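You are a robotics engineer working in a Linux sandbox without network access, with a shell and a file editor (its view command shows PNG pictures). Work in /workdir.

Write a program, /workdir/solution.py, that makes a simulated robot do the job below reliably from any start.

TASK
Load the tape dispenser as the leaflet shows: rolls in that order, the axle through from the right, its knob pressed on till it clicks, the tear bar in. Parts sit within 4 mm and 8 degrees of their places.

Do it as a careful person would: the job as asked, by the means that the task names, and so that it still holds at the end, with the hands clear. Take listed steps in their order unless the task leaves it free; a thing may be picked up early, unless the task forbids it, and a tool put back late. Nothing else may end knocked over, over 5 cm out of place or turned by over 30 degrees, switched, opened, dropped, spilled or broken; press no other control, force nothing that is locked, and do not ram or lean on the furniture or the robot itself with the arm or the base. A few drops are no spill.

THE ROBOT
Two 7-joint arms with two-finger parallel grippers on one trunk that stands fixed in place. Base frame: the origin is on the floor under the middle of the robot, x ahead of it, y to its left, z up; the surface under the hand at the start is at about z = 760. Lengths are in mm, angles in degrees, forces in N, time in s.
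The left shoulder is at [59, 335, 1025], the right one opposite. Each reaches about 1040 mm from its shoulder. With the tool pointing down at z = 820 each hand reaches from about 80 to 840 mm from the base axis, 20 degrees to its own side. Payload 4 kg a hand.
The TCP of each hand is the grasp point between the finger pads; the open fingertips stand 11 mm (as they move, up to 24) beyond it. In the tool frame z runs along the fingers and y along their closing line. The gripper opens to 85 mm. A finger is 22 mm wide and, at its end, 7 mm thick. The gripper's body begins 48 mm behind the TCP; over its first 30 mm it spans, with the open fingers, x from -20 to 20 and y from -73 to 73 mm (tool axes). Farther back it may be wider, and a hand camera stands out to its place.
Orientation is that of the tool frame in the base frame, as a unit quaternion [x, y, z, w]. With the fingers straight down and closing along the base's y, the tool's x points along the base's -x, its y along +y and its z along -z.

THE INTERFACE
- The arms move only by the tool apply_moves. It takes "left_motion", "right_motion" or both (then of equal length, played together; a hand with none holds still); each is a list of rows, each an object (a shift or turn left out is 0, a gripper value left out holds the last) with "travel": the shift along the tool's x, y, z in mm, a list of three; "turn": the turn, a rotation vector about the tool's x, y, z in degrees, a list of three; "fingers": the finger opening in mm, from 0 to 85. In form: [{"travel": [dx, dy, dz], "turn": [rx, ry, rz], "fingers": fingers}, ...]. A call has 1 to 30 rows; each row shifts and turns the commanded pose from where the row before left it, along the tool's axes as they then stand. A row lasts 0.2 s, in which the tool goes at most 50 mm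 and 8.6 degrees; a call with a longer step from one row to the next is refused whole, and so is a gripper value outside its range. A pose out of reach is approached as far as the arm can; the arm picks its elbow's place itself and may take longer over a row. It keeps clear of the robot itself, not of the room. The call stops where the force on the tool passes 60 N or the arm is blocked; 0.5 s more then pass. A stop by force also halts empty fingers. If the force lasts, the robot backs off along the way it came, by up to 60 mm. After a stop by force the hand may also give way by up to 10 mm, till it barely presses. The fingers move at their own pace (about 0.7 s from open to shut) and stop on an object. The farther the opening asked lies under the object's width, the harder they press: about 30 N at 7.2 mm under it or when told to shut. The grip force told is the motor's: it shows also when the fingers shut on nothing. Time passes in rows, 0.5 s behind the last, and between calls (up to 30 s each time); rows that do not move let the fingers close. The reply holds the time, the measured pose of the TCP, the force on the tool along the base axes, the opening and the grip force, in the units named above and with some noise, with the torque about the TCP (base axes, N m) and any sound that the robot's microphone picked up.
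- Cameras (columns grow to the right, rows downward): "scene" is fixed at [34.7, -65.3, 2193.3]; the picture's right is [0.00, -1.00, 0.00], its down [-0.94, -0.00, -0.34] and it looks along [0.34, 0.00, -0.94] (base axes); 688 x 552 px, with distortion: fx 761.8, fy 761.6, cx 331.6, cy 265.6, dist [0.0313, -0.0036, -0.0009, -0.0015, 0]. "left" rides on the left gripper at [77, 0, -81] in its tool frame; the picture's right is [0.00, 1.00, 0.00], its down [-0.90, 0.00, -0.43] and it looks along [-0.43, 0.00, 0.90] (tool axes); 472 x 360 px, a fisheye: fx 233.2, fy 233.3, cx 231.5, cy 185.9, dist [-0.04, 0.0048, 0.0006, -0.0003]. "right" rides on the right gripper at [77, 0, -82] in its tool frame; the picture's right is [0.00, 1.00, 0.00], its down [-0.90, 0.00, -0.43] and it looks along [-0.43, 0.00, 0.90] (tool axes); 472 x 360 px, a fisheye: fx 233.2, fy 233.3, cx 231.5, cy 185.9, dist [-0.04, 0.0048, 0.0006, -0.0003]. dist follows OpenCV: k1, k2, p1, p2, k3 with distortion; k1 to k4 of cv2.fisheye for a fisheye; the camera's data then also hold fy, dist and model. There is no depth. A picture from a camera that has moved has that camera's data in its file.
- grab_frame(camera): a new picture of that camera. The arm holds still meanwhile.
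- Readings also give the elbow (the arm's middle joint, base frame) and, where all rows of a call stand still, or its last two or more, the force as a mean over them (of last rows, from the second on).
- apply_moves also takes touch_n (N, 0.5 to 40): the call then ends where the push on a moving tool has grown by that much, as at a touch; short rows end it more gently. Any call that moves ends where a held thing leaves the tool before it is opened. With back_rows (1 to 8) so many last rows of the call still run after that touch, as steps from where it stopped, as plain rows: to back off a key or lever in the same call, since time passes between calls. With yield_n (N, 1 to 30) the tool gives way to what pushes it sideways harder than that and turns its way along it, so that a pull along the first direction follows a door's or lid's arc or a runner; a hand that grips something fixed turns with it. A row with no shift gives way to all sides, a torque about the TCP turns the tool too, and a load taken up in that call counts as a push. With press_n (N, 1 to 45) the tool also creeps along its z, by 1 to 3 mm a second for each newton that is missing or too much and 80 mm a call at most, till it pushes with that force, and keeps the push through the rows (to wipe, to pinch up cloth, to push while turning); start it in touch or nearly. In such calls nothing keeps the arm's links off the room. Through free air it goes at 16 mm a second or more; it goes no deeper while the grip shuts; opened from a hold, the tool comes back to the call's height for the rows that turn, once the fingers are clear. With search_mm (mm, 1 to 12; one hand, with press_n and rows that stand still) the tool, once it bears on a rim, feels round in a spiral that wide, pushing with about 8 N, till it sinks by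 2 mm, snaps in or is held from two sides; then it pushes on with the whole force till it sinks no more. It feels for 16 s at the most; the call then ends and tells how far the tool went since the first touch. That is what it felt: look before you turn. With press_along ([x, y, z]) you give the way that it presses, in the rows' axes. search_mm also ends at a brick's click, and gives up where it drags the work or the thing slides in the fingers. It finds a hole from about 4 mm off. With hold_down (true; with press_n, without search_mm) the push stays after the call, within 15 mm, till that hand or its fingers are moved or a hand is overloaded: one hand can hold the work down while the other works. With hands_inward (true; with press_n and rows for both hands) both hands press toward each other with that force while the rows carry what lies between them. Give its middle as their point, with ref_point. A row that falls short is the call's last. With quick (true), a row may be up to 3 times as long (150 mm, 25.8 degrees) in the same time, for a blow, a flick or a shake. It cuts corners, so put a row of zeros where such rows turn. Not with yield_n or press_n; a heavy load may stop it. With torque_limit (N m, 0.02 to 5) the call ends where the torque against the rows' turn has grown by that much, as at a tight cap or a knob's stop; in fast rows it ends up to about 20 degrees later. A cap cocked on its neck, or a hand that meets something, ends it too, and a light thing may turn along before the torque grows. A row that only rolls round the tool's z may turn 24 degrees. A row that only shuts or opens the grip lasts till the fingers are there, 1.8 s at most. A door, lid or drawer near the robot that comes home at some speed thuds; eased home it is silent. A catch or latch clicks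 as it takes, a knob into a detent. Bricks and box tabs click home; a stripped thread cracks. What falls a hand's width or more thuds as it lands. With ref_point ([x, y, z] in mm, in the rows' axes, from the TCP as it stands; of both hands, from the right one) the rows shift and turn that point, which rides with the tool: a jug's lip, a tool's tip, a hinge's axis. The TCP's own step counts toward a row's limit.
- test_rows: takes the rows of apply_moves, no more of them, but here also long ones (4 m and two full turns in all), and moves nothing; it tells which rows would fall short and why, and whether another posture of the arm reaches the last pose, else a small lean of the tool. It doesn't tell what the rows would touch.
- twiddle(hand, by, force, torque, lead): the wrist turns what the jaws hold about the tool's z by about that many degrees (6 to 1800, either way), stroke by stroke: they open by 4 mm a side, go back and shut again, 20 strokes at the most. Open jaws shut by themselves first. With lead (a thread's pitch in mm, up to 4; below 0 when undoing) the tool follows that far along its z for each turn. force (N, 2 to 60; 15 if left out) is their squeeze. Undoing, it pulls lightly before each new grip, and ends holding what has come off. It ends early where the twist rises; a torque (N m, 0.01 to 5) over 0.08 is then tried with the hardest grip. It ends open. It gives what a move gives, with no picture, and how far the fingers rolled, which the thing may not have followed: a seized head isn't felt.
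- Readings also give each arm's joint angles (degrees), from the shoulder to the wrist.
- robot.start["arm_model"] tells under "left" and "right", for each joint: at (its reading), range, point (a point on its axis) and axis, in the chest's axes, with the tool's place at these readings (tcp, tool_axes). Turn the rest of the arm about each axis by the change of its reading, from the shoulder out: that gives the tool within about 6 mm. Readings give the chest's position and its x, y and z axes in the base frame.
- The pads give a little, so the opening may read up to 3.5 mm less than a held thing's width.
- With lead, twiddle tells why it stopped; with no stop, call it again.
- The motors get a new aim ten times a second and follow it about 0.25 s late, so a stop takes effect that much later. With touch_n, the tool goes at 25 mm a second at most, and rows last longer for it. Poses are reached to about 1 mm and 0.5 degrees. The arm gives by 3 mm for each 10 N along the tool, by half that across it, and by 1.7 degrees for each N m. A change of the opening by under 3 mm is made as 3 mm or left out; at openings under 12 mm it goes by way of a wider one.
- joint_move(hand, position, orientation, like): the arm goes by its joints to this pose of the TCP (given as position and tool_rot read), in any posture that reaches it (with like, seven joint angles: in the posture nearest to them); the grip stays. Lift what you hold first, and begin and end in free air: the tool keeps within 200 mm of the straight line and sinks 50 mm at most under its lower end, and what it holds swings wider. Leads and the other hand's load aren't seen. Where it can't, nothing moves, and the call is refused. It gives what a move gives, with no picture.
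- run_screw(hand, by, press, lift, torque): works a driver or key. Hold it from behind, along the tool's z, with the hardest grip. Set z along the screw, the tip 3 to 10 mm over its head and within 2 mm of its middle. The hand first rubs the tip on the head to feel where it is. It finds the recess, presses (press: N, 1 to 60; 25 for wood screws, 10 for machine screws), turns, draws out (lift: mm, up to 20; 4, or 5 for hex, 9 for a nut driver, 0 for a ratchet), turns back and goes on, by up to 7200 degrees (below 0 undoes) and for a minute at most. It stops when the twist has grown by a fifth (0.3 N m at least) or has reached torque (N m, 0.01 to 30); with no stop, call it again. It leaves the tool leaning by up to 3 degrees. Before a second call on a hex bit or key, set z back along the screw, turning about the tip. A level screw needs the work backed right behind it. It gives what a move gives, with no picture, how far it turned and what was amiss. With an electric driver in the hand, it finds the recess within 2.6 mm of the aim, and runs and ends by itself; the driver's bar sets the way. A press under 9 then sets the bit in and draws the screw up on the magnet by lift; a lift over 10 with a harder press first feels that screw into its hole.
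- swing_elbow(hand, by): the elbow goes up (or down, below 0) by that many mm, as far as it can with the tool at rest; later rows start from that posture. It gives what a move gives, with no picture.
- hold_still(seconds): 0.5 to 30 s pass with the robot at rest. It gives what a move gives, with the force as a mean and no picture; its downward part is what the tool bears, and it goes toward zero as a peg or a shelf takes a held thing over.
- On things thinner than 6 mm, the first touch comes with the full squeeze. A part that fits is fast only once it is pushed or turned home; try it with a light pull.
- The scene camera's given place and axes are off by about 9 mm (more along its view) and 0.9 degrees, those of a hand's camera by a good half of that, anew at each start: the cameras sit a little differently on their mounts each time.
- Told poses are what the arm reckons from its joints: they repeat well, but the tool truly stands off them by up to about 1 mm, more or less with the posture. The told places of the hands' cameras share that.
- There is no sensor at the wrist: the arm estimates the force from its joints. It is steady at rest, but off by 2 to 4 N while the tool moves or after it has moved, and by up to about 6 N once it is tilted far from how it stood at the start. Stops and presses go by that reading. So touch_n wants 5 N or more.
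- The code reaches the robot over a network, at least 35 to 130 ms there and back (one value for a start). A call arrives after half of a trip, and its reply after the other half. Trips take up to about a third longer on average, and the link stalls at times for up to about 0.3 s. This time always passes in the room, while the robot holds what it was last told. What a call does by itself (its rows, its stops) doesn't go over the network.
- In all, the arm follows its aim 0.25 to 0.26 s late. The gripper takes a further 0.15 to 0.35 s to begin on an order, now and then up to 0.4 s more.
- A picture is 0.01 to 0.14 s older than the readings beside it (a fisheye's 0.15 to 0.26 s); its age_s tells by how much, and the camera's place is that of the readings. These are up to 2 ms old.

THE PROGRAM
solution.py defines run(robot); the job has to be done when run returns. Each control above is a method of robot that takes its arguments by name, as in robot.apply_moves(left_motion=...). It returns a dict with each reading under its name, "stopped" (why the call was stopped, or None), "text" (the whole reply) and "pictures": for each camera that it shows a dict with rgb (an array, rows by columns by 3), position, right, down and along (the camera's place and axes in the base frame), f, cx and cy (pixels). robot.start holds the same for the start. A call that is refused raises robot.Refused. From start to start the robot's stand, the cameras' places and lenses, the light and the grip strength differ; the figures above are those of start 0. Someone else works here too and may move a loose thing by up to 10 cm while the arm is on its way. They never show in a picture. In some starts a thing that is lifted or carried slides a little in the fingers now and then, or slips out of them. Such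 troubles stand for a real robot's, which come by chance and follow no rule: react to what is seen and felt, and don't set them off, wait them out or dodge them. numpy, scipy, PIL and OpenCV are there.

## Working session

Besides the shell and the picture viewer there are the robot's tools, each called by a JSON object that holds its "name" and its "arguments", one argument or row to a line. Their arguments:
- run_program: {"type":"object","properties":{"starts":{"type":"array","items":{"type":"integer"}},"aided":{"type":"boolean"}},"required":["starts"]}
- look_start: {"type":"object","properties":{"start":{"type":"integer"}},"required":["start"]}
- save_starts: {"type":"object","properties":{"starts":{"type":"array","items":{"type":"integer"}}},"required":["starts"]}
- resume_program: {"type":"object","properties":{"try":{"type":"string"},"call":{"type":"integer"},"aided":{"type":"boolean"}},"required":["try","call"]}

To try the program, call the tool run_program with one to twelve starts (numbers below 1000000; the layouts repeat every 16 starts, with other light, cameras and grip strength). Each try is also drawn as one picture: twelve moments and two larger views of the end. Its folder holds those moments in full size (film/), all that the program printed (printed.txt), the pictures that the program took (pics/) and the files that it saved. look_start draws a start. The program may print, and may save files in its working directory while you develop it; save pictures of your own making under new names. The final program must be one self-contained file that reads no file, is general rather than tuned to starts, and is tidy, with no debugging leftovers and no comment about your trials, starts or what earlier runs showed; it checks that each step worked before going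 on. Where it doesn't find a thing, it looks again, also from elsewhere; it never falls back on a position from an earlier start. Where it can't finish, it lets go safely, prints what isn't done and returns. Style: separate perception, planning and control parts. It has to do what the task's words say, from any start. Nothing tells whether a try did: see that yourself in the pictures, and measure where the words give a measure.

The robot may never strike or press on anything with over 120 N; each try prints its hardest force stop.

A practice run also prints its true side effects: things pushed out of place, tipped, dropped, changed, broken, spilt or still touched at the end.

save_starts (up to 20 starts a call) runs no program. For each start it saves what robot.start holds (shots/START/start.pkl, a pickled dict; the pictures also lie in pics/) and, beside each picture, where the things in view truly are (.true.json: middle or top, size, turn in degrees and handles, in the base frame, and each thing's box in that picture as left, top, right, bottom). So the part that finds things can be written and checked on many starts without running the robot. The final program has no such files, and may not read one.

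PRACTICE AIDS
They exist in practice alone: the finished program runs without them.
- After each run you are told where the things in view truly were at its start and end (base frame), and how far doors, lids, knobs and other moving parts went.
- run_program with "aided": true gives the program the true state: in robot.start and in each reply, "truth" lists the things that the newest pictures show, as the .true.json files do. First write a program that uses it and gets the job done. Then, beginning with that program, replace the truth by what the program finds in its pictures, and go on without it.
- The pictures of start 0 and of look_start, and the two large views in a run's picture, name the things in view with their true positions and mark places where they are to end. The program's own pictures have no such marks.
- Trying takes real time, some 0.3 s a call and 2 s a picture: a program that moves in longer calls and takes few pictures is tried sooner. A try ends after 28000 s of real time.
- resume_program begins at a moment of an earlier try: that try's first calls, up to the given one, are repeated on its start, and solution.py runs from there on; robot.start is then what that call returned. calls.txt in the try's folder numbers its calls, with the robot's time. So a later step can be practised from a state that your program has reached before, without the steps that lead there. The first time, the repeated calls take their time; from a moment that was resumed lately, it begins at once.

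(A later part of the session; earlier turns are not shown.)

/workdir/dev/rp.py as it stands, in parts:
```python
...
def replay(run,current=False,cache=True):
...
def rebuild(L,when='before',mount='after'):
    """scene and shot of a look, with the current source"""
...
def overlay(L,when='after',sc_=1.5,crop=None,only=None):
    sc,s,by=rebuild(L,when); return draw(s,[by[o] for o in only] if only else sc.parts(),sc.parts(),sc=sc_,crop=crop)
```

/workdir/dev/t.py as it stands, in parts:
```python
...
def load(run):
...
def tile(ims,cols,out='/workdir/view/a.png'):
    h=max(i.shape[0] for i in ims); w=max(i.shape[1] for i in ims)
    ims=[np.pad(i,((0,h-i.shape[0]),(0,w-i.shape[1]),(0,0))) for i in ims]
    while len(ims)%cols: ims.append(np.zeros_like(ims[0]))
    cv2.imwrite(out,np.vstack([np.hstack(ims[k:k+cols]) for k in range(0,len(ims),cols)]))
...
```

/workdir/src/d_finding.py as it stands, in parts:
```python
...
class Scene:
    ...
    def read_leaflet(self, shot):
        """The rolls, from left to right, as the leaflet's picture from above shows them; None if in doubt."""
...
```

```bash
cd /workdir && cat src/g_job.py
```

```text
# ----------------------------------------------------------------------------------------------
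# The job
# ----------------------------------------------------------------------------------------------

ATTEMPTS = 8
STANDOFF = 55.0
STATIONS = (330, 200, 70, -60, -190, -320)
NUDGES = (0.0, 0.0, -1.0, 1.0, 0.0, -2.0, 2.0, 0.0)
PECKS = (0.0, -1.6, 1.6, -3.2, 3.2, 4.8)
SEATED_SPREADS = {'roll': (4, 3, 0, 0, 0, 3), 'axle': (0, 10, 0, 0, 0, 0), 'knob': (0, 5, 0, 0, 0, 0),
                  'tear bar': (2, 5, 0, 0, 0, 1)}


class Job:
    """The steps of the job. Each one checks its result, and can be tried again from where it failed."""

    def __init__(self, robot):
        self.rig, self.scene = Rig(robot), Scene()
        self.left, self.right = self.rig.arms['left'], self.rig.arms['right']
        self.stand = self.scene.stand
        self.order, self.missing, self.last_grasp = None, {}, None
        self.busy, self.attempt = self.left, 0
        self.stand_views = [functools.partial(self.view_stand, tilt) for tilt in (20, 5)]

    def steps(self):
        return [('finding the stand', self.find_stand),
                ('reading the order of the rolls', self.read_order),
                *((f'roll {slot + 1}', functools.partial(self.load_roll, slot)) for slot in range(SLOT_COUNT)),
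                ('the check of the rolls', self.check_rolls),
                ('the axle', self.insert_axle),
                ('the knob', self.press_knob),
                ('the tear bar', self.insert_bar),
                ('the final check', self.inspect)]

    def persist(self, name, step):
        """Try a step till it has worked. After a few setbacks, what is held is gripped anew."""
        for self.attempt in range(ATTEMPTS):
            try:
                if self.stand in self.missing:
                    self.hunt(self.stand)
                if self.attempt in (3, 5):
                    self.put_back()
                step()
                return True
            except Setback as setback:
                print(f'{name}: {setback}')
                self.notice_losses()
        return False

    def run(self):
        steps = self.steps()
        while steps and self.persist(*steps[0]):
            steps.pop(0)
        self.missing.clear()
        self.persist('letting go', self.withdraw)
        print('Not done: ' + ', '.join(name for name, _ in steps) if steps else 'The dispenser is loaded.')

    # Looking

    def use(self, arm):
        """Make room for an arm."""
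        self.partner(arm).park()
        self.busy = arm
        return arm

    def partner(self, arm):
        return self.left if arm is self.right else self.right

    def nearest_arm(self, target):
        """The nearer one of the arms whose hands are empty."""
        arms = [arm for arm in self.rig.arms.values() if not self.held_by(arm)]
        return self.use(min(arms, key=lambda arm: norm(target - shoulder(arm.hand))))

    def view(self, arm, target, distance, yaw, tilt=0):
        arm.travel(view_pose(arm.hand, arm.mount, target, distance, yaw, tilt))
        return arm.look()

    def view_board(self, station):
        target = carry(self.scene.board.pose, station * Y)
        return self.view(self.nearest_arm(target), target, 250 + 10 * NUDGES[self.attempt], 180, 20)

    def stations_from(self, place):
        """Places along the board: the one nearest to a place, then others ever farther from it."""
        start = np.clip(carry(inverse(self.scene.board.pose), place)[1], min(STATIONS), max(STATIONS))
        return sorted([start, *(y for y in STATIONS if abs(y - start) > 50)], key=lambda y: abs(y - start))

    def lose(self, part):
        """Note that a part has to be searched for, beginning where it last was."""
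        self.missing[part] = carry(part.pose, part.middle)
        if part is not self.stand:
            part.put(None)

    def hunt(self, part):
        """Look for a part that rests on the board, all along it: lying straight first, then at any angle."""
        step = int(np.clip(800 / part.footprint[1], 4, 20))
        best = (0.0, None)
        for station in self.stations_from(self.missing.setdefault(part, self.stand.place)):
            shots = [self.view_board(station)]
            for yaws in (range(-12, 13, 4), range(-180, 180, step)):
                if best[0] < part.enough + 0.1:
                    best = max(best, self.scene.seek(part, shots, yaws), key=first)
            if best[0] >= part.enough + 0.1:
                break
        if best[0] < part.enough:
            raise Setback(f'the {part.name} is not found')
        part.put(best[1])
        del self.missing[part]

    def recover(self, part):
        """Look for a lost part, however it may lie."""
        for station in self.stations_from(self.missing[part]):
            quality, pose = self.scene.seek_fallen(part, self.view_board(station))
            if quality >= part.enough and self.examine(part, pose):
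                del self.missing[part]
                return
        raise Setback(f'the {part.name} is not found again')

    def examine(self, part, pose):
        """Look at a fallen part from two sides to tell just how it lies; false if it isn't there."""
        poses, place = part.attitudes(pose), pose[:3, 3]
        if len(poses) == 1:
            part.put(pose)
            return True
        shots = [self.view(self.nearest_arm(place), place, 190 + 5 * self.attempt, yaw) for yaw in (110, 250)]
        return self.scene.track(part, shots, part.leeway(10), poses)

    def check_stand(self, shot):
        """Refine the stand's pose; true if it has hardly changed."""
        before = self.stand.pose
        if not self.scene.track(self.stand, [shot], (5, 5, 0, 0, 0, 2.5)):
            self.lose(self.stand)
            raise Setback('the stand is not where it was')
        return norm(step_between(before, self.stand.pose)) < 3

    def sits(self, part, seat, shot):
        """Whether the shot shows a part at its seat."""
        part.put(seat, self.stand)
        seen = self.scene.track(part, [shot], SEATED_SPREADS[part.name])
        return seen and np.all(np.abs(step_between(seat, part.local)) <= (3.8, 3, 3, 6, 6, 6))

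    def astray(self, seats, *views):
        """Those of the parts that none of the views shows at their seats."""
        for view in views:
            if seats:
                shot = view()
                self.check_stand(shot)
                seats = {part: seat for part, seat in seats.items() if not self.sits(part, seat, shot)}
        return list(seats)

    def confirm(self, part, seat):
        """See that a part that has been let go sits at its seat; if need be, from another side."""
        if self.astray({part: seat}, self.busy.look, *self.stand_views):
            raise Setback(f'the {part.name} is not seen in its place')

    def view_stand(self, tilt):
        middle = carry(self.stand.pose, (HOLE_X, 0, HOLE_Z))
        return self.view(self.busy, middle, 200, 180, tilt + 3 * self.attempt)

    # Handling

    def held_by(self, arm):
        return next((part for part in self.scene.parts() if part.carrier is arm), None)

    def notice_losses(self):
        """Give up the grip on whatever has left the fingers."""
        for arm in self.rig.arms.values():
            part = self.held_by(arm)
            if part and not arm.holds(GRIPS[part.name]):
                self.lose(part)

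    def aim_at(self, arm, part, grip, approach, spread):
        """Bring the open fingers over a part, and see just where it is; gives the shot, if it is there."""
        for _ in range(3):
            before = part.pose
            arm.travel(before @ approach @ shift(z=-STANDOFF), grip.opening)
            shot = arm.look()
            if part.carrier is self.stand:
                self.check_stand(shot)
            if not self.scene.track(part, [shot], spread):
                return None
            if norm(step_between(before, part.pose)) < 6:
                break
        return shot

    def grasp(self, arm, part, grip, approach):
        tool = part.pose @ approach
        endwise = abs(approach[1, 2]) > 0.5
        arm.to(tool @ shift(z=15 - STANDOFF)).go()
        if arm.feel(tool, 8) < (7 if endwise else 2.5):
            arm.fingers(grip.squeeze).go()
            if arm.holds(grip):
                self.last_grasp = arm.pose
                return
        arm.let_go(grip.opening, STANDOFF)
        raise Setback(f'the fingers have missed the {part.name}')

    def pick(self, part, places):
        """Find a part, and lift it with the hand that best gets it to the places."""
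        scene, grip = self.scene, GRIPS[part.name]
        if part in self.missing:
            self.recover(part)
        elif part.pose is None:
            self.hunt(part)
        if not part.lifted:
            part.home = scene.resting(part)
        choice = choose_grasp(part, places, scene.parts(part) + [scene.surroundings], self.busy.hand, 70 * self.attempt)
        if not choice:
            self.lose(part)
            raise Setback(f'there is no room to grip the {part.name}')
        hand, hold, approach = choice
        arm = self.use(self.rig.arms[hand])
        level = part.pose[2, 2] > 0.98
        shot = self.aim_at(arm, part, grip, approach,
                           (8, 8, 0, 0, 0, 2 + 200 / part.footprint[1]) if level else part.leeway(4))
        if not shot:
            self.lose(part)
            raise Setback(f'the {part.name} is not where it was')
        if part is scene.knob and scene.knob_is_reversed(shot):
            part.pose = part.pose @ turn(180 * Z)
            raise Setback('the knob lies the other way round')
        self.grasp(arm, part, grip, approach)
        part.put(hold, arm)
        part.lifted = True
        arm.rise()

    def fetch(self, part, *seats):
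        """Have a part in a hand that can bring it to its seats on the stand; gives that arm."""
        places = [self.stand.pose @ seat for seat in seats]
        for _ in range(3):
            if part.carrier not in self.rig.arms.values():
                self.pick(part, places)
            arm = self.use(part.carrier)
            way = route(arm.hand, part, part.local, places)[1]
            if way == 'carry':
                return arm
            if way == 'hand over':
                self.hand_over(part)
            else:
                self.put_back()
        raise Setback(f'the {part.name} is not held the right way')

    def hand_over(self, roll):
        """Pass a roll that is held along its axis to the other hand, which takes it from the side."""
        giver, taker, hold = roll.carrier, self.partner(roll.carrier), hold_pose(ROLL_GRIP, 0)
        meeting = meeting_pose(taker.hand, self.scene.board.pose)
        giver.travel(offering_pose(giver.hand, meeting, roll.local))
        self.look_at_held(roll, (0, 8, 6, 15, 0, 0), (0, 12, 12, 30, 0, 0))
        giver.land(offering_pose(giver.hand, meeting, roll.local))
        tool = meeting @ inverse(hold)
        taker.travel(tool @ shift(z=-70), ROLL_GRIP.opening)
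        taker.to(tool, 15).fingers(ROLL_GRIP.squeeze).go()
        if taker.reading('width') < ROLL_GRIP.squeeze + 3:
            taker.let_go(ROLL_GRIP.opening, 70)
            raise Setback('the other hand has missed the roll')
        roll.put(hold, taker)
        giver.let_go(ROLL_GRIP.opening, 70)

    def tool_at(self, part, seat):
        """The tool pose that has a held part at a place on the stand."""
        return tool_for(part.carrier.hand, GRIPS[part.name], self.stand.pose @ seat, part.local)

    def look_at_held(self, part, *spreads):
        """See how a part lies in the fingers, with one spread after the other; gives the shot."""
        shot = part.carrier.look()
        if not part.carrier.holds(GRIPS[part.name]):
            raise Setback(f'the {part.name} has slipped out')
        if spreads and not any(self.scene.track(part, [shot], spread) for spread in spreads):
            raise Setback(f'the {part.name} is not seen in the fingers')
        return shot

    def hover(self, part, seat, *spreads):
        """Hold a part at a place by the stand; see how it lies in the fingers, and just where the stand is."""
        for _ in range(3):
            part.carrier.travel(self.tool_at(part, seat))
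            if self.check_stand(self.look_at_held(part, *spreads)):
                return

    def release(self, part, seat):
        """Let a part go at its seat."""
        arm = part.carrier
        part.put(seat, self.stand)
        arm.let_go(GRIPS[part.name].release, STANDOFF)

    def put_back(self):
        """Put whatever is held down at its home; if the grip doesn't allow that, where it was picked up."""
        for arm in self.rig.arms.values():
            part = self.held_by(arm)
            if part:
                grip, pose = GRIPS[part.name], part.home
                tool = tool_for(arm.hand, grip, pose, part.local)
                if tilt_of(tool) > MAX_TILT + 10:
                    tool, pose = self.last_grasp, self.last_grasp @ part.local
                self.use(arm).travel(shift(z=35) @ tool)
                arm.feel(tool, 6)
                part.put(pose)
                arm.let_go(grip.release, STANDOFF)

    def withdraw(self):
        self.put_back()
        for arm in self.rig.arms.values():
            arm.park()

    # The steps

    def find_stand(self):
        """Bring the arms into good postures, and find the board and the stand from high up."""
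        shots = []
        for arm in self.rig.arms.values():
            earlier = [] if self.attempt else [arm.shot(self.rig.robot.start)]
            ahead, aside = 470 + 50 * NUDGES[self.attempt], 250 - 15 * self.attempt
            arm.swing_to(shift(ahead, aside * SIDES[arm.hand], SURFACE + 270) @ turn(-25 * Y) @ turn(180 * Z) @ DOWN)
            arm.fingers(85).go()
            shots.append(arm.look())
            calibrate_on_pads(arm.mount, earlier + shots[-1:])
        if not self.scene.find_board(shots):
            raise Setback('the board is not found')
        quality, self.stand.pose = self.scene.seek(self.stand, shots, range(-40, 41, 10), 0.3)
        if quality < self.stand.enough:
            raise Setback('the stand is not found')
        self.calibrate()

    def calibrate(self):
        """Look at the stand from both ends with each hand, to learn just how the cameras sit."""
        heights = []
        for arm in (self.right, self.left):
            self.use(arm)
            middle = carry(self.stand.pose, self.stand.middle)
            shots = [self.view(arm, middle, 190 + 10 * self.attempt, yaw) for yaw in (270, 90)]
            if not self.scene.calibrate(arm.mount, shots):
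                raise Setback('the stand is not where it seemed to be')
            heights.append(self.stand.place[2])
        self.scene.level(np.mean(heights))

    def read_order(self):
        scene = self.scene
        scene.rolls.clear()
        for station in STATIONS:
            if not scene.find_rolls(self.view_board(station)) and len(scene.rolls) >= SLOT_COUNT and not self.attempt:
                break
        if len(scene.rolls) < SLOT_COUNT:
            raise Setback('too few rolls are found')
        for station in self.stations_from(np.mean([roll.place for roll in scene.rolls], axis=0)):
            target = carry(scene.board.pose, (BOARD_SIZE[0] / 2 + 45, station, 45))
            self.order = scene.read_leaflet(self.view(self.nearest_arm(target), target, 200, 180, 45))
            if self.order:
                return
        raise Setback("the leaflet's rolls are not all found")

    def load_roll(self, slot):
        roll, seat = self.order[slot], ROLL_SEATS[slot]
        arm = self.fetch(roll, seat)
        self.hover(roll, shift(z=STANDOFF) @ seat, (0, 6, 6, 10, 0, 0), (0, 12, 12, 25, 0, 0))
        tool = self.tool_at(roll, shift(y=0.5 * NUDGES[self.attempt]) @ seat)
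        arm.to(shift(z=18) @ tool, 20).go()
        if arm.feel(tool, 8) > 2.5:
            raise Setback('the roll does not go into its slot')
        self.release(roll, seat)
        self.confirm(roll, seat)

    def check_rolls(self):
        """Before the axle shuts them in, see that each roll still is in its slot."""
        for slot, roll in enumerate(self.order):
            if roll.carrier is not self.stand:
                self.load_roll(slot)
        for roll in self.astray(dict(zip(self.order, ROLL_SEATS)), *self.stand_views):
            self.load_roll(self.order.index(roll))

    def insert_axle(self):
        axle = self.scene.axle
        if axle.carrier is self.stand:
            self.use(self.right)
            self.hold_head()
            self.right.let_go(HEAD_GRIP.release, STANDOFF)
        else:
            self.thread_axle()
        self.confirm(axle, AXLE_SEAT)

    def thread_axle(self):
        """Push the axle through, while the left fingers keep the stand from sliding away."""
        axle, left = self.scene.axle, self.left
        start = shift(y=-SHAFT_LENGTH - PEG_LENGTH - 8) @ AXLE_SEAT
        right = self.fetch(axle, start, AXLE_SEAT)
        self.hover(axle, shift(0, -45, 50) @ AXLE_SEAT, (0, 6, 0, 6, 0, 1.5), (0, 10, 6, 15, 0, 1.5))
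        right.travel(self.tool_at(axle, start))
        self.sight_axle()

        stop = tool_for('left', STOP_GRIP, self.stand.pose @ KNOB_SEAT, hold_pose(STOP_GRIP, 0))
        left.travel(shift(y=8) @ stop, STOP_GRIP.opening)
        left.to(stop, 4).go()
        spin = spin_for('right', AXLE_GRIP, self.stand.pose @ AXLE_SEAT, axle.local)[0]
        way = [self.stand.pose @ shift(z=1.5 * NUDGES[self.attempt]) @ seat @ spin @ inverse(axle.local)
               for seat in (start, AXLE_SEAT @ shift(y=3))]
        right.land(way[0])
        short = right.feel(way[1], 10)
        if short > 6:
            right.to(way[0], 15).go()
        left.to(shift(y=10) @ left.aim, 5).rise().go()
        if short > 6:
            raise Setback('the axle does not go through')
        self.release(axle, AXLE_SEAT)

    def sight_axle(self):
        """The right camera can't see the axle's tip: the left one tells its height, against the stand."""
        axle = self.scene.axle
        shot = self.view(self.left, carry(self.stand.pose, (HOLE_X, -STAND_END, HOLE_Z)), 170, 180, 55)
        shot.mount = Thing('camera', [], shot.mount.pose)
        fit({shot.mount: (1.5, 1.5, 1.5, 0, 0, 0)}, [(self.stand, shot)], self.scene.parts(), search=False)
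        poses = [axle.pose @ turn(pitch * X) for pitch in (0, -4, 4, -8, 8)]
        quality, pose = self.scene.best_fit(axle, [shot], poses, (0, 0, 0, 3, 0, 0))
        if quality >= 0.3:
            axle.pose = pose

    def hold_head(self):
        """Grip the axle's head with the right hand and push it home; gives its pose in that hand."""
        axle, hold = self.scene.axle, hold_pose(HEAD_GRIP, 0)
        approach = spin_for('right', HEAD_GRIP, axle.pose, hold)[0] @ inverse(hold)
        if not self.aim_at(self.right, axle, HEAD_GRIP, approach, (0, 12, 0, 0, 0, 0)):
            raise Setback("the axle's head is not seen")
        self.grasp(self.right, axle, HEAD_GRIP, approach)
        lack = AXLE_SEAT[1, 3] - axle.local[1, 3]
        if lack > 1.5:
            self.right.to(shift(*lack * self.stand.pose[:3, 1]) @ self.right.aim, 4).go()
        axle.put(AXLE_SEAT, self.stand)
        return hold

    def press_knob(self):
        knob = self.scene.knob
        if knob.carrier is not self.stand:
            left = self.fetch(knob, KNOB_SEAT)
            self.hover(knob, shift(0, -40, 55) @ KNOB_SEAT)
            left.travel(self.tool_at(knob, shift(0, 40, 45) @ KNOB_SEAT))
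            self.look_at_held(knob, (0, 6, 0, 0, 0, 0), (0, 10, 10, 15, 0, 0))
            head = self.hold_head()
            try:
                self.hover(knob, shift(0, -20, 55) @ KNOB_SEAT)
                self.find_peg(head)
                clicked = any(self.rig.squeeze(force, 5) for force in (20, 26, 32, 38, 44))
                self.rig.squeeze(1, 10)
                if not clicked:
                    left.to(shift(y=PEG_LENGTH + 8) @ left.aim, 5).go()
                    raise Setback('the knob does not click')
                self.release(knob, KNOB_SEAT)
            finally:
                self.right.let_go(HEAD_GRIP.release, STANDOFF)
        self.confirm(knob, KNOB_SEAT)

    def find_peg(self, head):
        """Slip the knob on to the peg. If it bears on the peg's end instead, the hands stay farther apart."""
        knob, left = self.scene.knob, self.left
        for height in PECKS:
            seat = shift(z=height) @ KNOB_SEAT
            before = self.tool_at(knob, shift(y=PEG_LENGTH + 6) @ seat)
            left.travel(before)
            left.to(self.tool_at(knob, seat), 3).rows.append(STILL)
            left.go()
            if norm(knob.place - (self.right.pose @ head)[:3, 3]) < HEAD_TO_KNOB + 6.5:
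                return
            left.to(before, 6).go()
        raise Setback('the knob does not go on to the peg')

    def insert_bar(self):
        bar = self.scene.bar
        above = shift(z=GROOVE_TOP - GROOVE_FLOOR + 6) @ BAR_SEAT
        arm = self.fetch(bar, BAR_SEAT)
        for _ in range(3):
            self.hover(bar, above, (1.5, 6, 0, 0, 0, 1))
            miss = step_between(self.stand.pose @ above, bar.pose)
            if abs(miss[0]) + np.radians(abs(miss[5])) * BAR_LENGTH / 2 < 0.4:
                break
        tool = self.tool_at(bar, shift(z=-1) @ BAR_SEAT)
        if arm.feel(tool, 7) > 3.5:
            arm.search_down(8, 4)
        if arm.pose[2, 3] > tool[2, 3] + 3.5:
            raise Setback('the tear bar does not go into its grooves')
        self.release(bar, BAR_SEAT)
        self.confirm(bar, BAR_SEAT)

    def inspect(self):
        scene = self.scene
        seats = {**dict(zip(self.order, ROLL_SEATS)), scene.axle: AXLE_SEAT, scene.knob: KNOB_SEAT, scene.bar: BAR_SEAT}
        astray = self.astray(seats, *self.stand_views)
        if astray:
            raise Setback('not seen in place: ' + ', '.join(part.name for part in astray))


def run(robot):
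    Job(robot).run()
```

```bash
cd /workdir && ls runs | tail -20; cat dev/tr.py; cat dev/rp.py; cat dev/drop.py; cat dev/tail.py; cat build.sh; for i in 1 7; do echo == $i; cat runs/017_start$i/printed.txt | cut -c1-220; done
```

```text
013_start27
014_start0
015_start0
015_start1
015_start2
015_start3
015_start4
015_start5
015_start6
015_start7
016_start1
016_start2
017_start0
017_start1
017_start2
017_start3
017_start4
017_start5
017_start6
017_start7
exec(open('/workdir/dev/rp.py').read())
a=sys.argv
trace(replay(a[1]),*[int(x) for x in a[2:]])
"""exec me. replay(run, current=False) -> looks (list of dict) ; each look has shot, stack, events, state"""
exec(open('/workdir/dev/t.py').read())
import copy,io,contextlib
class End(BaseException): pass
class Player:
    class Refused(Exception): pass
    def __init__(s,run):
        s.start,s.calls=pickle.load(open(f'/workdir/runs/{run}/rec.pkl','rb')); s.i=0; s.t=0
    def __getattr__(s,name):
        def call(**a):
            if s.i>=len(s.calls) or s.calls[s.i][0]!=name: raise End
            r=s.calls[s.i][2]; s.i+=1
            if isinstance(r,str): raise s.Refused(r)
            s.t=r.get('t',s.t)
            if s.hook: s.hook(name,s.calls[s.i-1][1],r)
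            return r
        return call
def label(job,p):
    if p.name!='roll': return p.name
    return 'roll%d'%job.scene.rolls.index(p) if p in job.scene.rolls else 'cand'
def replay(run,current=False,cache=True):
    cf=f'/workdir/runs/{run}/looks.pkl'
    if cache and not current and os.path.exists(cf): return pickle.load(open(cf,'rb'))
    G=dict(__name__='x')
    src=''.join(open(f).read() for f in sorted(glob.glob('/workdir/src/[a-z]_*.py'))) if current else open(f'/workdir/runs/{run}/solution.py').read()
    exec(compile(src,run,'exec'),G)
    P=Player(run); P.hook=None; job=G['Job'](P); looks=[]
    def state():
        sc=job.scene
        return dict(board=sc.board.pose,parts=[dict(name=p.name,label=label(job,p),pose=p.pose.copy(),local=p.local.copy(),carrier=getattr(p.carrier,'hand',getattr(p.carrier,'name',None)),colour=getattr(p,'colour',None)) for p in sc.parts()],mounts={h:a.mount.pose.copy() for h,a in job.rig.arms.items()})
    def close():
        if looks and 'after' not in looks[-1]: looks[-1]['after']=state()
    def hook(name,a,r):
        close()
        if name!='grab_frame' and looks:
            opts={k:v for k,v in a.items() if 'motion' not in k and k not in('ref_point','position','orientation','like')}
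            if opts or r.get('stopped') or r.get('heard'):
                looks[-1]['events'].append(('call',P.i,r['t'],opts,(r.get('stopped') or '')[:60],r.get('heard'),{h:(np.array(r[h+'_position']),np.array(r[h+'_wrist_force']),r[h+'_width'],job.rig.arms[h].aim[:3,3].copy()) for h in SIDES if h+'_motion' in a}))
    P.hook=hook
    look0=G['Arm'].look
    def look(arm):
        s=look0(arm); st=[]; f=sys._getframe(1)
        while f and f.f_code.co_name!='persist': st.append(f.f_code.co_name); f=f.f_back
        looks.append(dict(i=len(looks),call=P.i,t=P.t,hand=arm.hand,stack='<'.join(st),picture=P.calls[P.i-1][2]['pictures'][arm.hand],tool=arm.pose,opening=arm.reading('width'),before=state(),events=[]))
        return s
    G['Arm'].look=look
    bf=G['Scene'].best_fit
    def best_fit(sc,part,shots,poses,spread,*a,**k):
        q,pose=bf(sc,part,shots,poses,spread,*a,**k)
        looks[-1]['events'].append(('fit',label(job,part),q,pose,step_between(poses[0],pose) if pose is not None and len(poses)==1 else None,getattr(part,'colour',None))); return q,pose
    G['Scene'].best_fit=best_fit
    G['print']=lambda *a:looks[-1]['events'].append(('say',' '.join(map(str,a))))
    try: job.run()
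    except End: looks[-1]['events'].append(('say','-- replay ended'))
    close()
    if not current: pickle.dump(looks,open(cf,'wb'))
    return looks
def trace(looks,lo=0,hi=999,cands=False):
    for L in looks[lo:hi]:
        out=[]
        for e in L['events']:
            if e[0]=='fit' and (cands or e[1]!='cand'): out.append(f"{e[1]} {e[2]:.2f} "+(str(np.round(e[4][np.abs(e[4])>1e-6],1).tolist()) if e[4] is not None and e[1]!='cand' else str(np.round(e[3][:3,3]).astype(int).tolist()) if e[3] is not None else ''))
            if e[0]=='say': out.append('"'+e[1][-60:]+'"')
            if e[0]=='call': out.append(f"#{e[1]} {list(e[3].values())[0] if e[3] else ''} {e[4]} {e[5] or ''}"+' '.join(f"{h[0]}:d{np.round(v[0]-v[3],1).tolist()} F{np.round(v[1]).astype(int).tolist()}" for h,v in e[6].items()))
        print(L['i'],f"#{L['call']} {L['t']:.0f}s",L['hand'][0],L['stack'].replace('view<','').replace('load_roll','LR'),'|',' | '.join(out))
def rebuild(L,when='before',mount='after'):
    """scene and shot of a look, with the current source"""
    st=L[when]; sc=Scene(); sc.board.pose=st['board']; by={}
    m=Thing('camera',[],L[mount]['mounts'][L['hand']].copy()); s=Shot(L['picture'],m,L['tool'],L['opening']); s.rgb=L['picture']['rgb']; s.tag=f"{L['i']} {L['stack']}"
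    for p in st['parts']:
        if p['name']=='roll':
            t=new_roll(p['colour']); sc.rolls.append(t)
            if p['carrier']=='stand': t.shape[0].tint=tape_tint(t.colour-STAND_ON_BOARD)
        else: t={'stand':sc.stand,'axle':sc.axle,'knob':sc.knob,'tear bar':sc.bar}[p['name']]
        c=sc.stand if p['carrier']=='stand' else Thing('tool',[],p['pose']@inverse(p['local'])) if p['carrier'] else None
        t.put(p['local'].copy(),c); by[p['label']]=t
    return sc,s,by
def overlay(L,when='after',sc_=1.5,crop=None,only=None):
    sc,s,by=rebuild(L,when); return draw(s,[by[o] for o in only] if only else sc.parts(),sc.parts(),sc=sc_,crop=crop)


# ---- development: forced drops ----
CHANCES = {'roll': 0.4, 'axle': 0.5, 'knob': 0.6, 'tear bar': 0.0}
_Job, _move = Job, Rig.move


class Job(_Job):
    def __init__(self, robot):
        super().__init__(robot)
        self.rng = np.random.default_rng(int(abs(self.left.mount.place.sum() * 1e4)) % 100000)
        self.tested, self.rig.drop = set(), None

    def pick(self, part, places):
        super().pick(part, places)
        if part not in self.tested and self.rng.random() < CHANCES[part.name]:
            self.rig.drop = part, self.rng.random()
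        self.tested.add(part)


def move(rig, **options):
    if not getattr(rig, 'drop', None) or not rig.drop[0].carrier.rows:
        return _move(rig, **options)
    (part, share), rig.drop = rig.drop, None
    arm = part.carrier
    k = int(share * max(len(arm.rows) - 2, 1))
    arm.rows = [dict(row) for row in arm.rows[:k + 3]] + [STILL] * 4 + [{'fingers': GRIPS[part.name].squeeze}]
    arm.rows[k]['fingers'] = 70
    _move(rig)
    rig.resume()
    return f'DROPPED at row {k}'


Rig.move = move


# ---- development recorder (not part of the final program) ----
class _Recorder:
    def __init__(self, robot):
        self._robot, self.start, self.Refused, self.calls = robot, robot.start, robot.Refused, []

    def __getattr__(self, name):
        def call(**arguments):
            try:
                reply = getattr(self._robot, name)(**arguments)
            except self.Refused as refusal:
                self.calls.append((name, arguments, str(refusal)))
                raise
            self.calls.append((name, arguments, dict(reply)))
            return reply
        return call


_run = run


def run(robot):
    import pickle, traceback
    recorder = _Recorder(robot)
    try:
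        _run(recorder)
    except Exception:
        print(traceback.format_exc()[-700:])
    finally:
        pickle.dump((dict(robot.start), recorder.calls), open('rec.pkl', 'wb'))
#!/bin/sh
# ./build.sh [dev]
cd /workdir && cat src/[a-z]_*.py > solution.py
[ "$1" = dev ] && cat dev/tail.py >> solution.py
python3 -c "import ast;ast.parse(open('/workdir/solution.py').read())" && wc -l solution.py
== 1
roll 2: DROPPED at row 7
roll 4: joint_move was refused: it found no way there; nothing moved
roll 4: joint_move was refused: it found no way there; nothing moved
roll 4: stopped in row 3 (right hand): the arm was blocked (hand on the other arm); the commanded pose is now the measured one
roll 4: joint_move was refused: it found no way there; nothing moved
roll 4: joint_move was refused: it found no way there; nothing moved
roll 4: joint_move was refused: it found no way there; nothing moved
roll 4: joint_move was refused: it found no way there; nothing moved
roll 4: joint_move was refused: it found no way there; nothing moved
Not done: roll 4, roll 5, roll 6, roll 7, the check of the rolls, the axle, the knob, the tear bar, the final check
== 7
reading the order of the rolls: the leaflet's rolls are not all found
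reading the order of the rolls: the leaflet's rolls are not all found
reading the order of the rolls: the leaflet's rolls are not all found
reading the order of the rolls: the leaflet's rolls are not all found
roll 2: DROPPED at row 4
roll 2: the roll is not seen in the fingers
roll 2: the roll is not seen in the fingers
roll 4: joint_move was refused: it found no way there; nothing moved
roll 4: joint_move was refused: it found no way there; nothing moved
roll 4: joint_move was refused: it found no way there; nothing moved
roll 4: joint_move was refused: it found no way there; nothing moved
roll 4: joint_move was refused: it found no way there; nothing moved
roll 4: joint_move was refused: it found no way there; nothing moved
roll 4: joint_move was refused: it found no way there; nothing moved
roll 4: stopped in row 13 (right hand): the force on the tool passed its limit at 66 N (the readings are from after the stop) (hand on the other arm); the commanded pose is now the measured one
Not done: roll 4, roll 5, roll 6, roll 7, the check of the rolls, the axle, the knob, the tear bar, the final check
```

```bash
cd /workdir && cat dev/dry.py; cat dev/t.py; cat dev/ov.py; cat dev/ed.py
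```

```text
exec(open('/workdir/dev/t.py').read())
import sys
class Fake:
    class Refused(Exception): pass
    def __init__(s,k):
        s.start=pickle.load(open(f'/workdir/shots/{k}/start.pkl','rb')); s.P={h:tool_of(s.start,h) for h in SIDES}; s.w={h:85 for h in SIDES}; s.t=0; s.worst={h:[0,999,-999] for h in SIDES}; s.n=0; s.near=1e9
    def reply(s,**k):
        d=dict(stopped=None,**k); s.n+=1
        for h in SIDES:
            d[h+'_position']=s.P[h][:3,3].tolist(); d[h+'_tool_rot']=Rotation.from_matrix(s.P[h][:3,:3]).as_quat().tolist(); d[h+'_width']=s.w[h]; d[h+'_wrist_force']=[0,0,0]
        return d
    def apply_moves(s,left_motion=None,right_motion=None,**k):
        for h,rows in (('left',left_motion),('right',right_motion)):
            for r in rows or []:
                tr,tu=np.array(r.get('travel',[0,0,0])),np.array(r.get('turn',[0,0,0]))
                assert norm(tr)<=50 and (norm(tu)<=8.6 or norm(tr)==0 and norm(tu[:2])==0 and norm(tu)<=24),r
                s.P[h]=s.P[h]@twist(np.r_[tr,tu])
                if 'fingers' in r: s.w[h]={38:45,0:(4 if s.job.scene.knob.carrier is s.job.stand else 28)}.get(r['fingers'],r['fingers'])
                w=s.worst[h]; rel=coordinates(h,s.P[h])[6]-bearing(h,s.P[h]); w[:]=max(w[0],norm(carry(s.P[h],-309.5*Z)-shoulder(h))),min(w[1],rel),max(w[2],rel)
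                s.near=min(s.near,min(norm(carry(s.P['left'],-a*Z)-carry(s.P['right'],-a*Z)) for a in (0,100,200,300)))
        s.t+=0.6+0.2*len(left_motion or right_motion)
        return s.reply(heard='snap' if k.get('press_n',0)>22 else None)
    def joint_move(s,hand,position,orientation,like): s.P[hand]=pose_of(position,Rotation.from_quat(orientation).as_matrix()); s.t+=3; return s.reply()
    def grab_frame(s,camera): s.t+=0.5; return dict(pictures=s.start['pictures'])
def fit(*a,**k): pass
def support(*a,**k): return 1
for k,b in ((0,(575,-130)),(1,(525,-80)),(2,(675,-230)),(4,(675,-80))):
    f=Fake(k); j=f.job=Job(f); sc=j.scene; B=upright((*b,771.5))
    def seek(part,shots,yaws,st=0):
        return 1,B@{sc.stand:shift(32,20,0),sc.knob:shift(-61,120,14),sc.bar:shift(-75,-20,12),sc.axle:shift(-62,-362,24.8)}[part]
    def rolls(shot):
        if sc.rolls: return
        for x,y in [(48,274),(-62,178),(-62,226),(-62,322),(48,226),(-62,274),(48,322)]:
            sc.rolls.append(new_roll(np.array([.1,-.5,-.3]))); sc.rolls[-1].pose=B@shift(x,y,22.5)
    sc.seek=seek; sc.find_rolls=rolls; sc.find_board=lambda s:(sc.board.put(B),True)[1]; sc.read_leaflet=lambda s:sc.rolls; sc.looks_like=lambda *a:True
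    sc.knob_is_reversed=lambda s:False
    cg=globals().setdefault('cg0',choose_grasp)
    def choose_grasp(part,*a):
        t=time.time(); r=cg(part,*a); tool=part.pose@r[2]
        print('  ',part.name[:4],r[0][0],'lean %.0f'%np.degrees(np.arcsin(r[1][2,1])),'tilt %.0f yaw %.0f'%(tilt_of(tool),coordinates(r[0],tool)[6]),route(r[0],part,r[1],a[0])[1],'%.0f %.1fs'%(route(r[0],part,r[1],a[0])[0],time.time()-t),end=';'); return r
    j.run(); print(k,round(f.t),f.n,{h:np.round(w).tolist() for h,w in f.worst.items()},round(f.near))
import sys,pickle,time,glob,os
for f in sorted(glob.glob('/workdir/src/[a-z]_*.py')): exec(compile(open(f).read(),f,'exec'))
np.set_printoptions(precision=2, suppress=True, linewidth=170)
def load(run):
    log=pickle.load(open(f'/workdir/runs/{run}/log.pkl','rb'))
    mounts={}; shots=[]
    for d in log:
        h=list(d['pictures'])[0]
        if h=='scene': shots.append(None); continue
        if h not in mounts: mounts[h]=mount_of(d,h)
        s=mk(d,h,mounts[h]); shots.append(s)
    return log,shots,mounts
def mk(d,h,mount):
    tool=pose_of(d[h+'_position'],Rotation.from_quat(d[h+'_tool_rot']).as_matrix())
    s=Shot(d['pictures'][h],mount,tool,d[h+'_width']); s.rgb=d['pictures'][h]['rgb']; s.tag=d.get('tag',''); s.hand=h; s.truth={t['name']:t for t in d.get('truth',[])}; s.opening=d[h+'_width']
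    return s
def draw(shot,things,others=(),sc=2,crop=None,gam=0.75,label=''):
    im=(255*(cv2.resize(shot.rgb[:,:,::-1],None,fx=sc,fy=sc,interpolation=cv2.INTER_CUBIC)/255.)**gam).astype(np.uint8).copy()
    allp=[]
    for th in things:
        tr=Outline(th,shot,others)
        if not len(tr.points): continue
        a=tr.confirmed(); allp.append(tr.pixels)
        for p,v in zip(tr.pixels,a):
            q=((p+0.5)*sc-0.5)*16
            cv2.circle(im,(int(q[0]),int(q[1])),16,(0,255,0) if v>0.5 else (0,255,255) if v>0.2 else (0,0,255),-1,cv2.LINE_AA,4)
    if crop is not None and allp:
        c=np.vstack(allp); c=(c.min(0)+c.max(0))/2*sc; w,h=crop
        x=int(np.clip(c[0]-w/2,0,im.shape[1]-w)); y=int(np.clip(c[1]-h/2,0,im.shape[0]-h)); im=im[y:y+h,x:x+w].copy()
    cv2.putText(im,label or shot.tag,(4,16),0,0.5,(255,255,0),1)
    return im
def tile(ims,cols,out='/workdir/view/a.png'):
    h=max(i.shape[0] for i in ims); w=max(i.shape[1] for i in ims)
    ims=[np.pad(i,((0,h-i.shape[0]),(0,w-i.shape[1]),(0,0))) for i in ims]
    while len(ims)%cols: ims.append(np.zeros_like(ims[0]))
    cv2.imwrite(out,np.vstack([np.hstack(ims[k:k+cols]) for k in range(0,len(ims),cols)]))
def tool_of(d,h): return pose_of(d[h+'_position'],Rotation.from_quat(d[h+'_tool_rot']).as_matrix())
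def mount_of(d,h):
    m=camera_mount(d['pictures'][h],tool_of(d,h)); m.told=m.pose.copy(); return m
def calib(stand,S,m):
    pads=[(s.gripper,s) for s in S]; tries=[]
    for z in (0,-12,12,-24,24):
        m.pose=m.told@shift(z=z); fit({m:(10,10,8,0,0,1)},pads[:2]); tries.append((np.mean([support(*v) for v in pads]),m.pose))
        if tries[-1][0]>0.55: break
    m.pose=max(tries,key=lambda t:t[0])[1]
    fit({stand:(10,10,8,0,0,5)},[(stand,s) for s in S])
    for k in range(2): fit({m:(3,3,3,1,1,1),stand:(5,5,5,0,0,3)},[(stand,s) for s in S]+pads,search=False)
def ready(run):
    """load a logged run and calibrate both cameras"""
    log,shots,mounts=load(run); c=[s for s in shots if s and 'tape stand' in s.truth][0].truth['tape stand']['centre']; stands={}
    for h in mounts:
        S=[s for s in shots[:6] if s and s.hand==h] if run.startswith('011') else [s for s in shots if s and s.hand==h and s.opening>80][:2]+[s for s in shots if s and s.hand==h and 'placed' in s.tag][:2]
        stands[h]=Thing('stand',stand_shape(),upright((c[0],c[1],771.5))); calib(stands[h],S,mounts[h])
    return log,shots,mounts,stands
def rect(s,pose,xs,ys,res):
    a,b=np.meshgrid(np.arange(*xs,res),np.arange(*ys,res),indexing='ij')
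    uv=s.project(carry(pose,np.stack([a,b,0*a],-1))).astype(np.float32)
    return cv2.remap(s.rgb,uv[...,0],uv[...,1],cv2.INTER_CUBIC)[:,:,::-1]
exec(open('/workdir/dev/rp.py').read())
# ov.py scale cols run:idx,idx ...
ims=[]
for spec in sys.argv[3:]:
    run,idx=spec.split(':'); Ls=replay(run)
    ims+=[overlay(Ls[int(i)],sc_=float(sys.argv[1])) for i in idx.split(',')]
tile(ims,int(sys.argv[2]))
def edit(path, *pairs):
    s=open('/workdir/src/'+path).read()
    for old,new in pairs:
        if isinstance(old,tuple):
            a=s.index(old[0]); b=s.index(old[1],a) if old[1] else len(s); s=s[:a]+new+s[b:]
        else:
            assert s.count(old)==1,(old,s.count(old)); s=s.replace(old,new)
    open('/workdir/src/'+path,'w').write(s)
```

```bash
cd /workdir && cat runs/017_start7/trace.txt | cut -c1-260 | head -75; python3 - <<'E'
import pickle,numpy as np
np.set_printoptions(precision=1,suppress=True,linewidth=200)
st,calls=pickle.load(open('runs/017_start1/rec.pkl','rb'))
for h in ('left','right'):
    print(h); 
    for j in (st['arm_model'][h]['joints'] if isinstance(st['arm_model'][h],dict) and 'joints' in st['arm_model'][h] else [st['arm_model'][h]]): print(j)
E
```

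```text
0 #3 10s l find_stand | #4 right  
1 #6 20s r find_stand | board 0.67 [528, -80, 772] | stand 0.66 [557, -61, 772]
2 #9 27s r calibrate<find_stand | 
3 #11 31s r calibrate<find_stand | 
4 #14 37s l calibrate<find_stand | 
5 #16 42s l calibrate<find_stand | 
6 #18 45s l view_board<read_order | 
7 #20 48s l view_board<read_order | 
8 #23 54s r view_board<read_order | 
9 #26 60s l read_order | panel 0.81 [671, 173, 816]
10 #28 62s l read_order | panel 0.82 [671, 176, 815]
11 #31 69s r read_order | panel 0.84 [670, 180, 816]
12 #33 71s r read_order | panel 0.53 [669, 146, 818]
13 #35 73s r read_order | panel 0.41 [679, -134, 816]
14 #37 76s r read_order | panel 0.25 [694, -145, 830] | "he order of the rolls: the leaflet's rolls are not all found"
15 #40 82s l view_board<read_order | 
16 #42 84s l view_board<read_order | 
17 #45 90s r view_board<read_order | 
18 #47 92s r view_board<read_order | 
19 #49 93s r view_board<read_order | 
20 #51 95s r view_board<read_order | 
21 #54 100s l read_order | panel 0.82 [671, 173, 816]
22 #56 102s l read_order | panel 0.82 [671, 176, 816]
23 #59 108s r read_order | panel 0.84 [670, 181, 815]
24 #61 110s r read_order | panel 0.49 [670, 150, 814]
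25 #63 112s r read_order | panel 0.48 [647, 66, 773]
26 #65 114s r read_order | panel 0.31 [677, -145, 835] | "he order of the rolls: the leaflet's rolls are not all found"
27 #68 119s l view_board<read_order | 
28 #70 122s l view_board<read_order | #74 right  
29 #76 141s r view_board<read_order | 
30 #78 143s r view_board<read_order | 
31 #80 146s r view_board<read_order | 
32 #82 148s r view_board<read_order | 
33 #85 152s l read_order | panel 0.81 [671, 174, 816]
34 #87 154s l read_order | panel 0.82 [670, 176, 816]
35 #90 161s r read_order | panel 0.84 [671, 180, 816]
36 #92 163s r read_order | panel 0.50 [670, 150, 815]
37 #94 165s r read_order | panel 0.45 [686, -119, 805]
38 #96 168s r read_order | panel 0.26 [648, -426, 772] | "he order of the rolls: the leaflet's rolls are not all found"
39 #99 172s l view_board<read_order | 
40 #101 175s l view_board<read_order | 
41 #104 180s r view_board<read_order | 
42 #106 182s r view_board<read_order | 
43 #108 184s r view_board<read_order | 
44 #110 186s r view_board<read_order | 
45 #113 191s l read_order | panel 0.81 [670, 174, 815]
46 #115 193s l read_order | panel 0.82 [671, 176, 816]
47 #118 199s r read_order | panel 0.85 [670, 180, 816]
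48 #120 202s r read_order | panel 0.49 [671, 150, 814]
49 #122 204s r read_order | panel 0.39 [680, -134, 815]
50 #124 206s r read_order | panel 0.32 [676, -176, 835] | "he order of the rolls: the leaflet's rolls are not all found"
51 #127 210s l view_board<read_order | 
52 #129 213s l view_board<read_order | 
53 #132 218s r view_board<read_order | 
54 #134 220s r view_board<read_order | 
55 #136 222s r view_board<read_order | 
56 #138 224s r view_board<read_order | 
57 #141 229s l read_order | panel 0.81 [671, 174, 816]
58 #143 231s l read_order | panel 0.81 [671, 172, 816]
59 #145 236s l aim_at<pick<pick<fetch<LR | roll2 0.68 [0.7, -0.6, -0.4] | #147 8  l:d[0.9, 0.4, 1.2] F[-4, -1, 0]
60 #150 244s l look_at_held<hover<LR | roll2 0.63 [0.8, -2.0, 0.8] | stand 0.73 [0.1, 0.5, 0.0] | #152 8  l:d[-0.2, 0.5, 0.4] F[-1, -2, 1]
61 #154 248s l astray<confirm<LR | stand 0.70 [0.1, -0.8, 0.1] | roll2 0.65 [-1.0, -0.3, 0.8]
62 #156 251s l aim_at<pick<pick<fetch<LR | roll6 0.68 [0.2, -0.0, 0.8] | #158 8  l:d[-0.4, -0.2, -0.7] F[0, -2, 2] | "roll 2: DROPPED at row 4"
63 #163 264s r view_board<recover<pick<pick<fetch<LR | roll6 0.82 [544, 57, 783]
64 #166 270s l examine<recover<pick<pick<fetch<LR | 
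65 #168 274s l examine<recover<pick<pick<fetch<LR | roll6 0.77 [546, 58, 780]
66 #170 279s l aim_at<pick<pick<fetch<LR | roll6 0.90 [0.1, -1.0, -0.4, -3.0, 0.2, 1.6] | #172 8  l:d[-0.6, -0.5, 0.4] F[-2, -1, 1]
67 #175 288s l look_at_held<hand_over<fetch<LR | roll6 0.52 [-1.3, -3.1, 15.8] | #179 right  
68 #185 316s r look_at_held<hover<LR | roll6 0.44 [-2.8, -1.2, -0.9] | roll6 0.40 [0.3, -5.2, -4.3] | "roll 2: the roll is not seen in the fingers"
69 #187 317s r look_at_held<hover<LR | roll6 0.40 [-1.7, -2.6, -0.3] | roll6 0.33 [-5.8, 1.1, 8.9] | "roll 2: the roll is not seen in the fingers" | #189 6  r:d[-0.0, -0.3, 0.1] F[0, 0, 3]
70 #192 328s r aim_at<pick<pick<fetch<LR | roll6 0.83 [1.7, -1.3, 11.0]
71 #194 330s r aim_at<pick<pick<fetch<LR | roll6 0.81 [-0.1, -0.2, -0.0] | #196 8  r:d[0.1, -0.2, -1.2] F[-1, -2, 1]
72 #199 339s r look_at_held<hover<LR | roll6 0.68 [1.1, -1.6, -0.3] | stand 0.71 [-0.5, 0.6, -0.1] | #201 8  r:d[-0.3, -0.1, -0.3] F[0, 0, 2]
73 #203 343s r astray<confirm<LR | stand 0.68 [-0.1, -0.1, 0.0] | roll6 0.79 [-0.8, -0.8, 0.1]
74 #205 346s r aim_at<pick<pick<fetch<LR | roll5 0.82 [-0.2, -0.8, 1.0] | #207 8  r:d[0.2, -0.4, -0.5] F[0, 0, 0]
left
{'at': [31.97, 24.64, 55.75, 79.47, -20.28, 86.33, -157.58], 'range': [[-175.0, 175.0], [-126.0, 126.0], [-175.0, 175.0], [2.0, 145.0], [-175.0, 175.0], [-117.0, 117.0], [-175.0, 175.0]], 'point': [[60.0, 330.0, -128.4], [62.8, 334.6, 0.0], [140.6, 293.5, 191.2], [217.2, 241.5, 380.3], [411.4, 315.7, 364.6], [509.1, 356.1, 357.8], [509.2, 355.7, 190.3]], 'axis': [[0.0, 0.0, -1.0], [0.5295, 0.8483, 0.0], [0.3536, -0.2207, 0.909], [-0.3393, 0.8753, 0.3446], [0.9216, 0.3827, -0.0645], [-0.3836, 0.9235, -0.0014], [0.0001, -0.0015, -1.0]], 'slides': [False, False, False, False, False, False, False], 'tcp': [509.2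, 355.5, 48.3], 'tool_axes': [[-1.0, -0.0024, -0.0001], [-0.0024, 1.0, -0.0015], [0.0001, -0.0015, -1.0]]}
right
{'at': [14.2, 20.81, -24.47, 74.19, 8.47, 86.76, 142.29], 'range': [[-175.0, 175.0], [-126.0, 126.0], [-175.0, 175.0], [2.0, 145.0], [-175.0, 175.0], [-117.0, 117.0], [-175.0, 175.0]], 'point': [[60.0, -330.0, -128.4], [61.3, -335.2, 0.0], [135.3, -323.1, 196.7], [204.0, -299.7, 394.3], [364.7, -167.3, 383.4], [448.3, -102.5, 377.5], [448.2, -102.3, 210.0]], 'axis': [[0.0, 0.0, 1.0], [-0.2453, 0.9694, 0.0], [-0.3444, -0.0871, -0.9348], [-0.5987, 0.7874, 0.1471], [-0.7897, -0.6109, 0.0564], [-0.6119, 0.7909, 0.0001], [0.0, -0.0001, 1.0]], 'slides': [False, False, False, False, False, False, False], 'tcp': [448.2, -102.3, 68.0], 'tool_axes': [[-1.0, -0.0003, 0.0], [-0.0003, 1.0, 0.0001], [0.0, 0.0001, -1.0]]}
```

```bash
cd /workdir && ls runs | tr '\n' ' '; cat > dev/t30.py <<'E'
exec(open('/workdir/dev/rp.py').read())
Ls=replay('017_start7')
m0=match
def match(g):
    r=m0(g); print(np.round(g,2)); print(r); return r
for i in (9,57):
    L=Ls[i]; sc,s,by=rebuild(L)
    for r in sc.rolls: print(np.round(r.place),np.round(r.colour,2))
    print(sc.read_leaflet(s) is not None)
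tile([overlay(Ls[i],sc_=1.6) for i in (6,7,8,9)],2)
E
python3 dev/t30.py
```

```text
002_start2 003_start0 004_start0 005_start0 006_start0 007_start0 008_start0 009_start0 010_start0 011_start1 011_start2 011_start3 011_start4 011_start5 011_start6 011_start7 011_start8 012_start1 012_start10 012_start14 012_start2 012_start4 012_start9 013_start16 013_start17 013_start18 013_start19 013_start20 013_start21 013_start22 013_start23 013_start24 013_start25 013_start26 013_start27 014_start0 015_start0 015_start1 015_start2 015_start3 015_start4 015_start5 015_start6 015_start7 016_start1 016_start2 017_start0 017_start1 017_start2 017_start3 017_start4 017_start5 017_start6 017_start7 [464. 194. 795.] [ 0.05 -0.39 -0.8 ]
[465. 243. 795.] [-0.05 -0.68 -0.47]
[574. 242. 795.] [-0.91 -0.5   0.23]
[574. 194. 795.] [-1.05 -0.17 -0.01]
[465. 290. 795.] [-1.06 -0.98 -0.79]
[464. 146. 795.] [-0.56 -0.84  0.08]
[464.  98. 795.] [-0.01 -0.05 -0.89]
[[1.74 1.8  0.64 0.08 1.16 1.36 1.62]
 [0.33 0.78 1.86 1.63 0.71 1.71 0.03]
 [1.57 1.28 0.8  1.34 1.1  0.11 1.72]
 [0.55 0.08 1.72 1.83 0.72 1.18 0.86]
 [1.27 1.52 1.34 0.8  0.89 1.72 1.01]
 [0.11 0.38 1.84 1.78 0.67 1.49 0.45]
 [1.83 1.7  0.09 0.77 1.24 0.81 1.84]]
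(array([3, 6, 5, 1, 4, 0, 2]), np.float64(0.889993756296314), np.float64(0.6314545582928468))
False
[464. 193. 795.] [ 0.07 -0.39 -0.82]
[466. 242. 795.] [-0.02 -0.67 -0.45]
[574. 194. 795.] [-1.03 -0.12  0.04]
[574. 241. 795.] [-0.9 -0.5  0.2]
[465. 289. 795.] [-1.09 -1.01 -0.81]
[464. 145. 795.] [-0.5  -0.79  0.16]
[464.  97. 795.] [-0.03 -0.07 -0.89]
[564. 140. 795.] [-1.18 -0.66 -1.07]
[[1.75 1.8  0.09 0.61 1.13 1.36 1.62 1.15]
 [0.32 0.8  1.63 1.84 0.76 1.71 0.05 0.72]
 [1.6  1.29 1.33 0.78 1.07 0.13 1.73 1.74]
 [0.56 0.08 1.83 1.71 0.74 1.18 0.87 1.35]
 [1.28 1.55 0.78 1.31 0.9  1.72 1.04 0.41]
 [0.11 0.4  1.78 1.84 0.72 1.5  0.44 1.04]
 [1.83 1.69 0.78 0.12 1.19 0.79 1.84 1.6 ]]
(array([2, 6, 5, 1, 7, 0, 3]), np.float64(0.4052027358873124), np.float64(0.49612471742929687))
False
```

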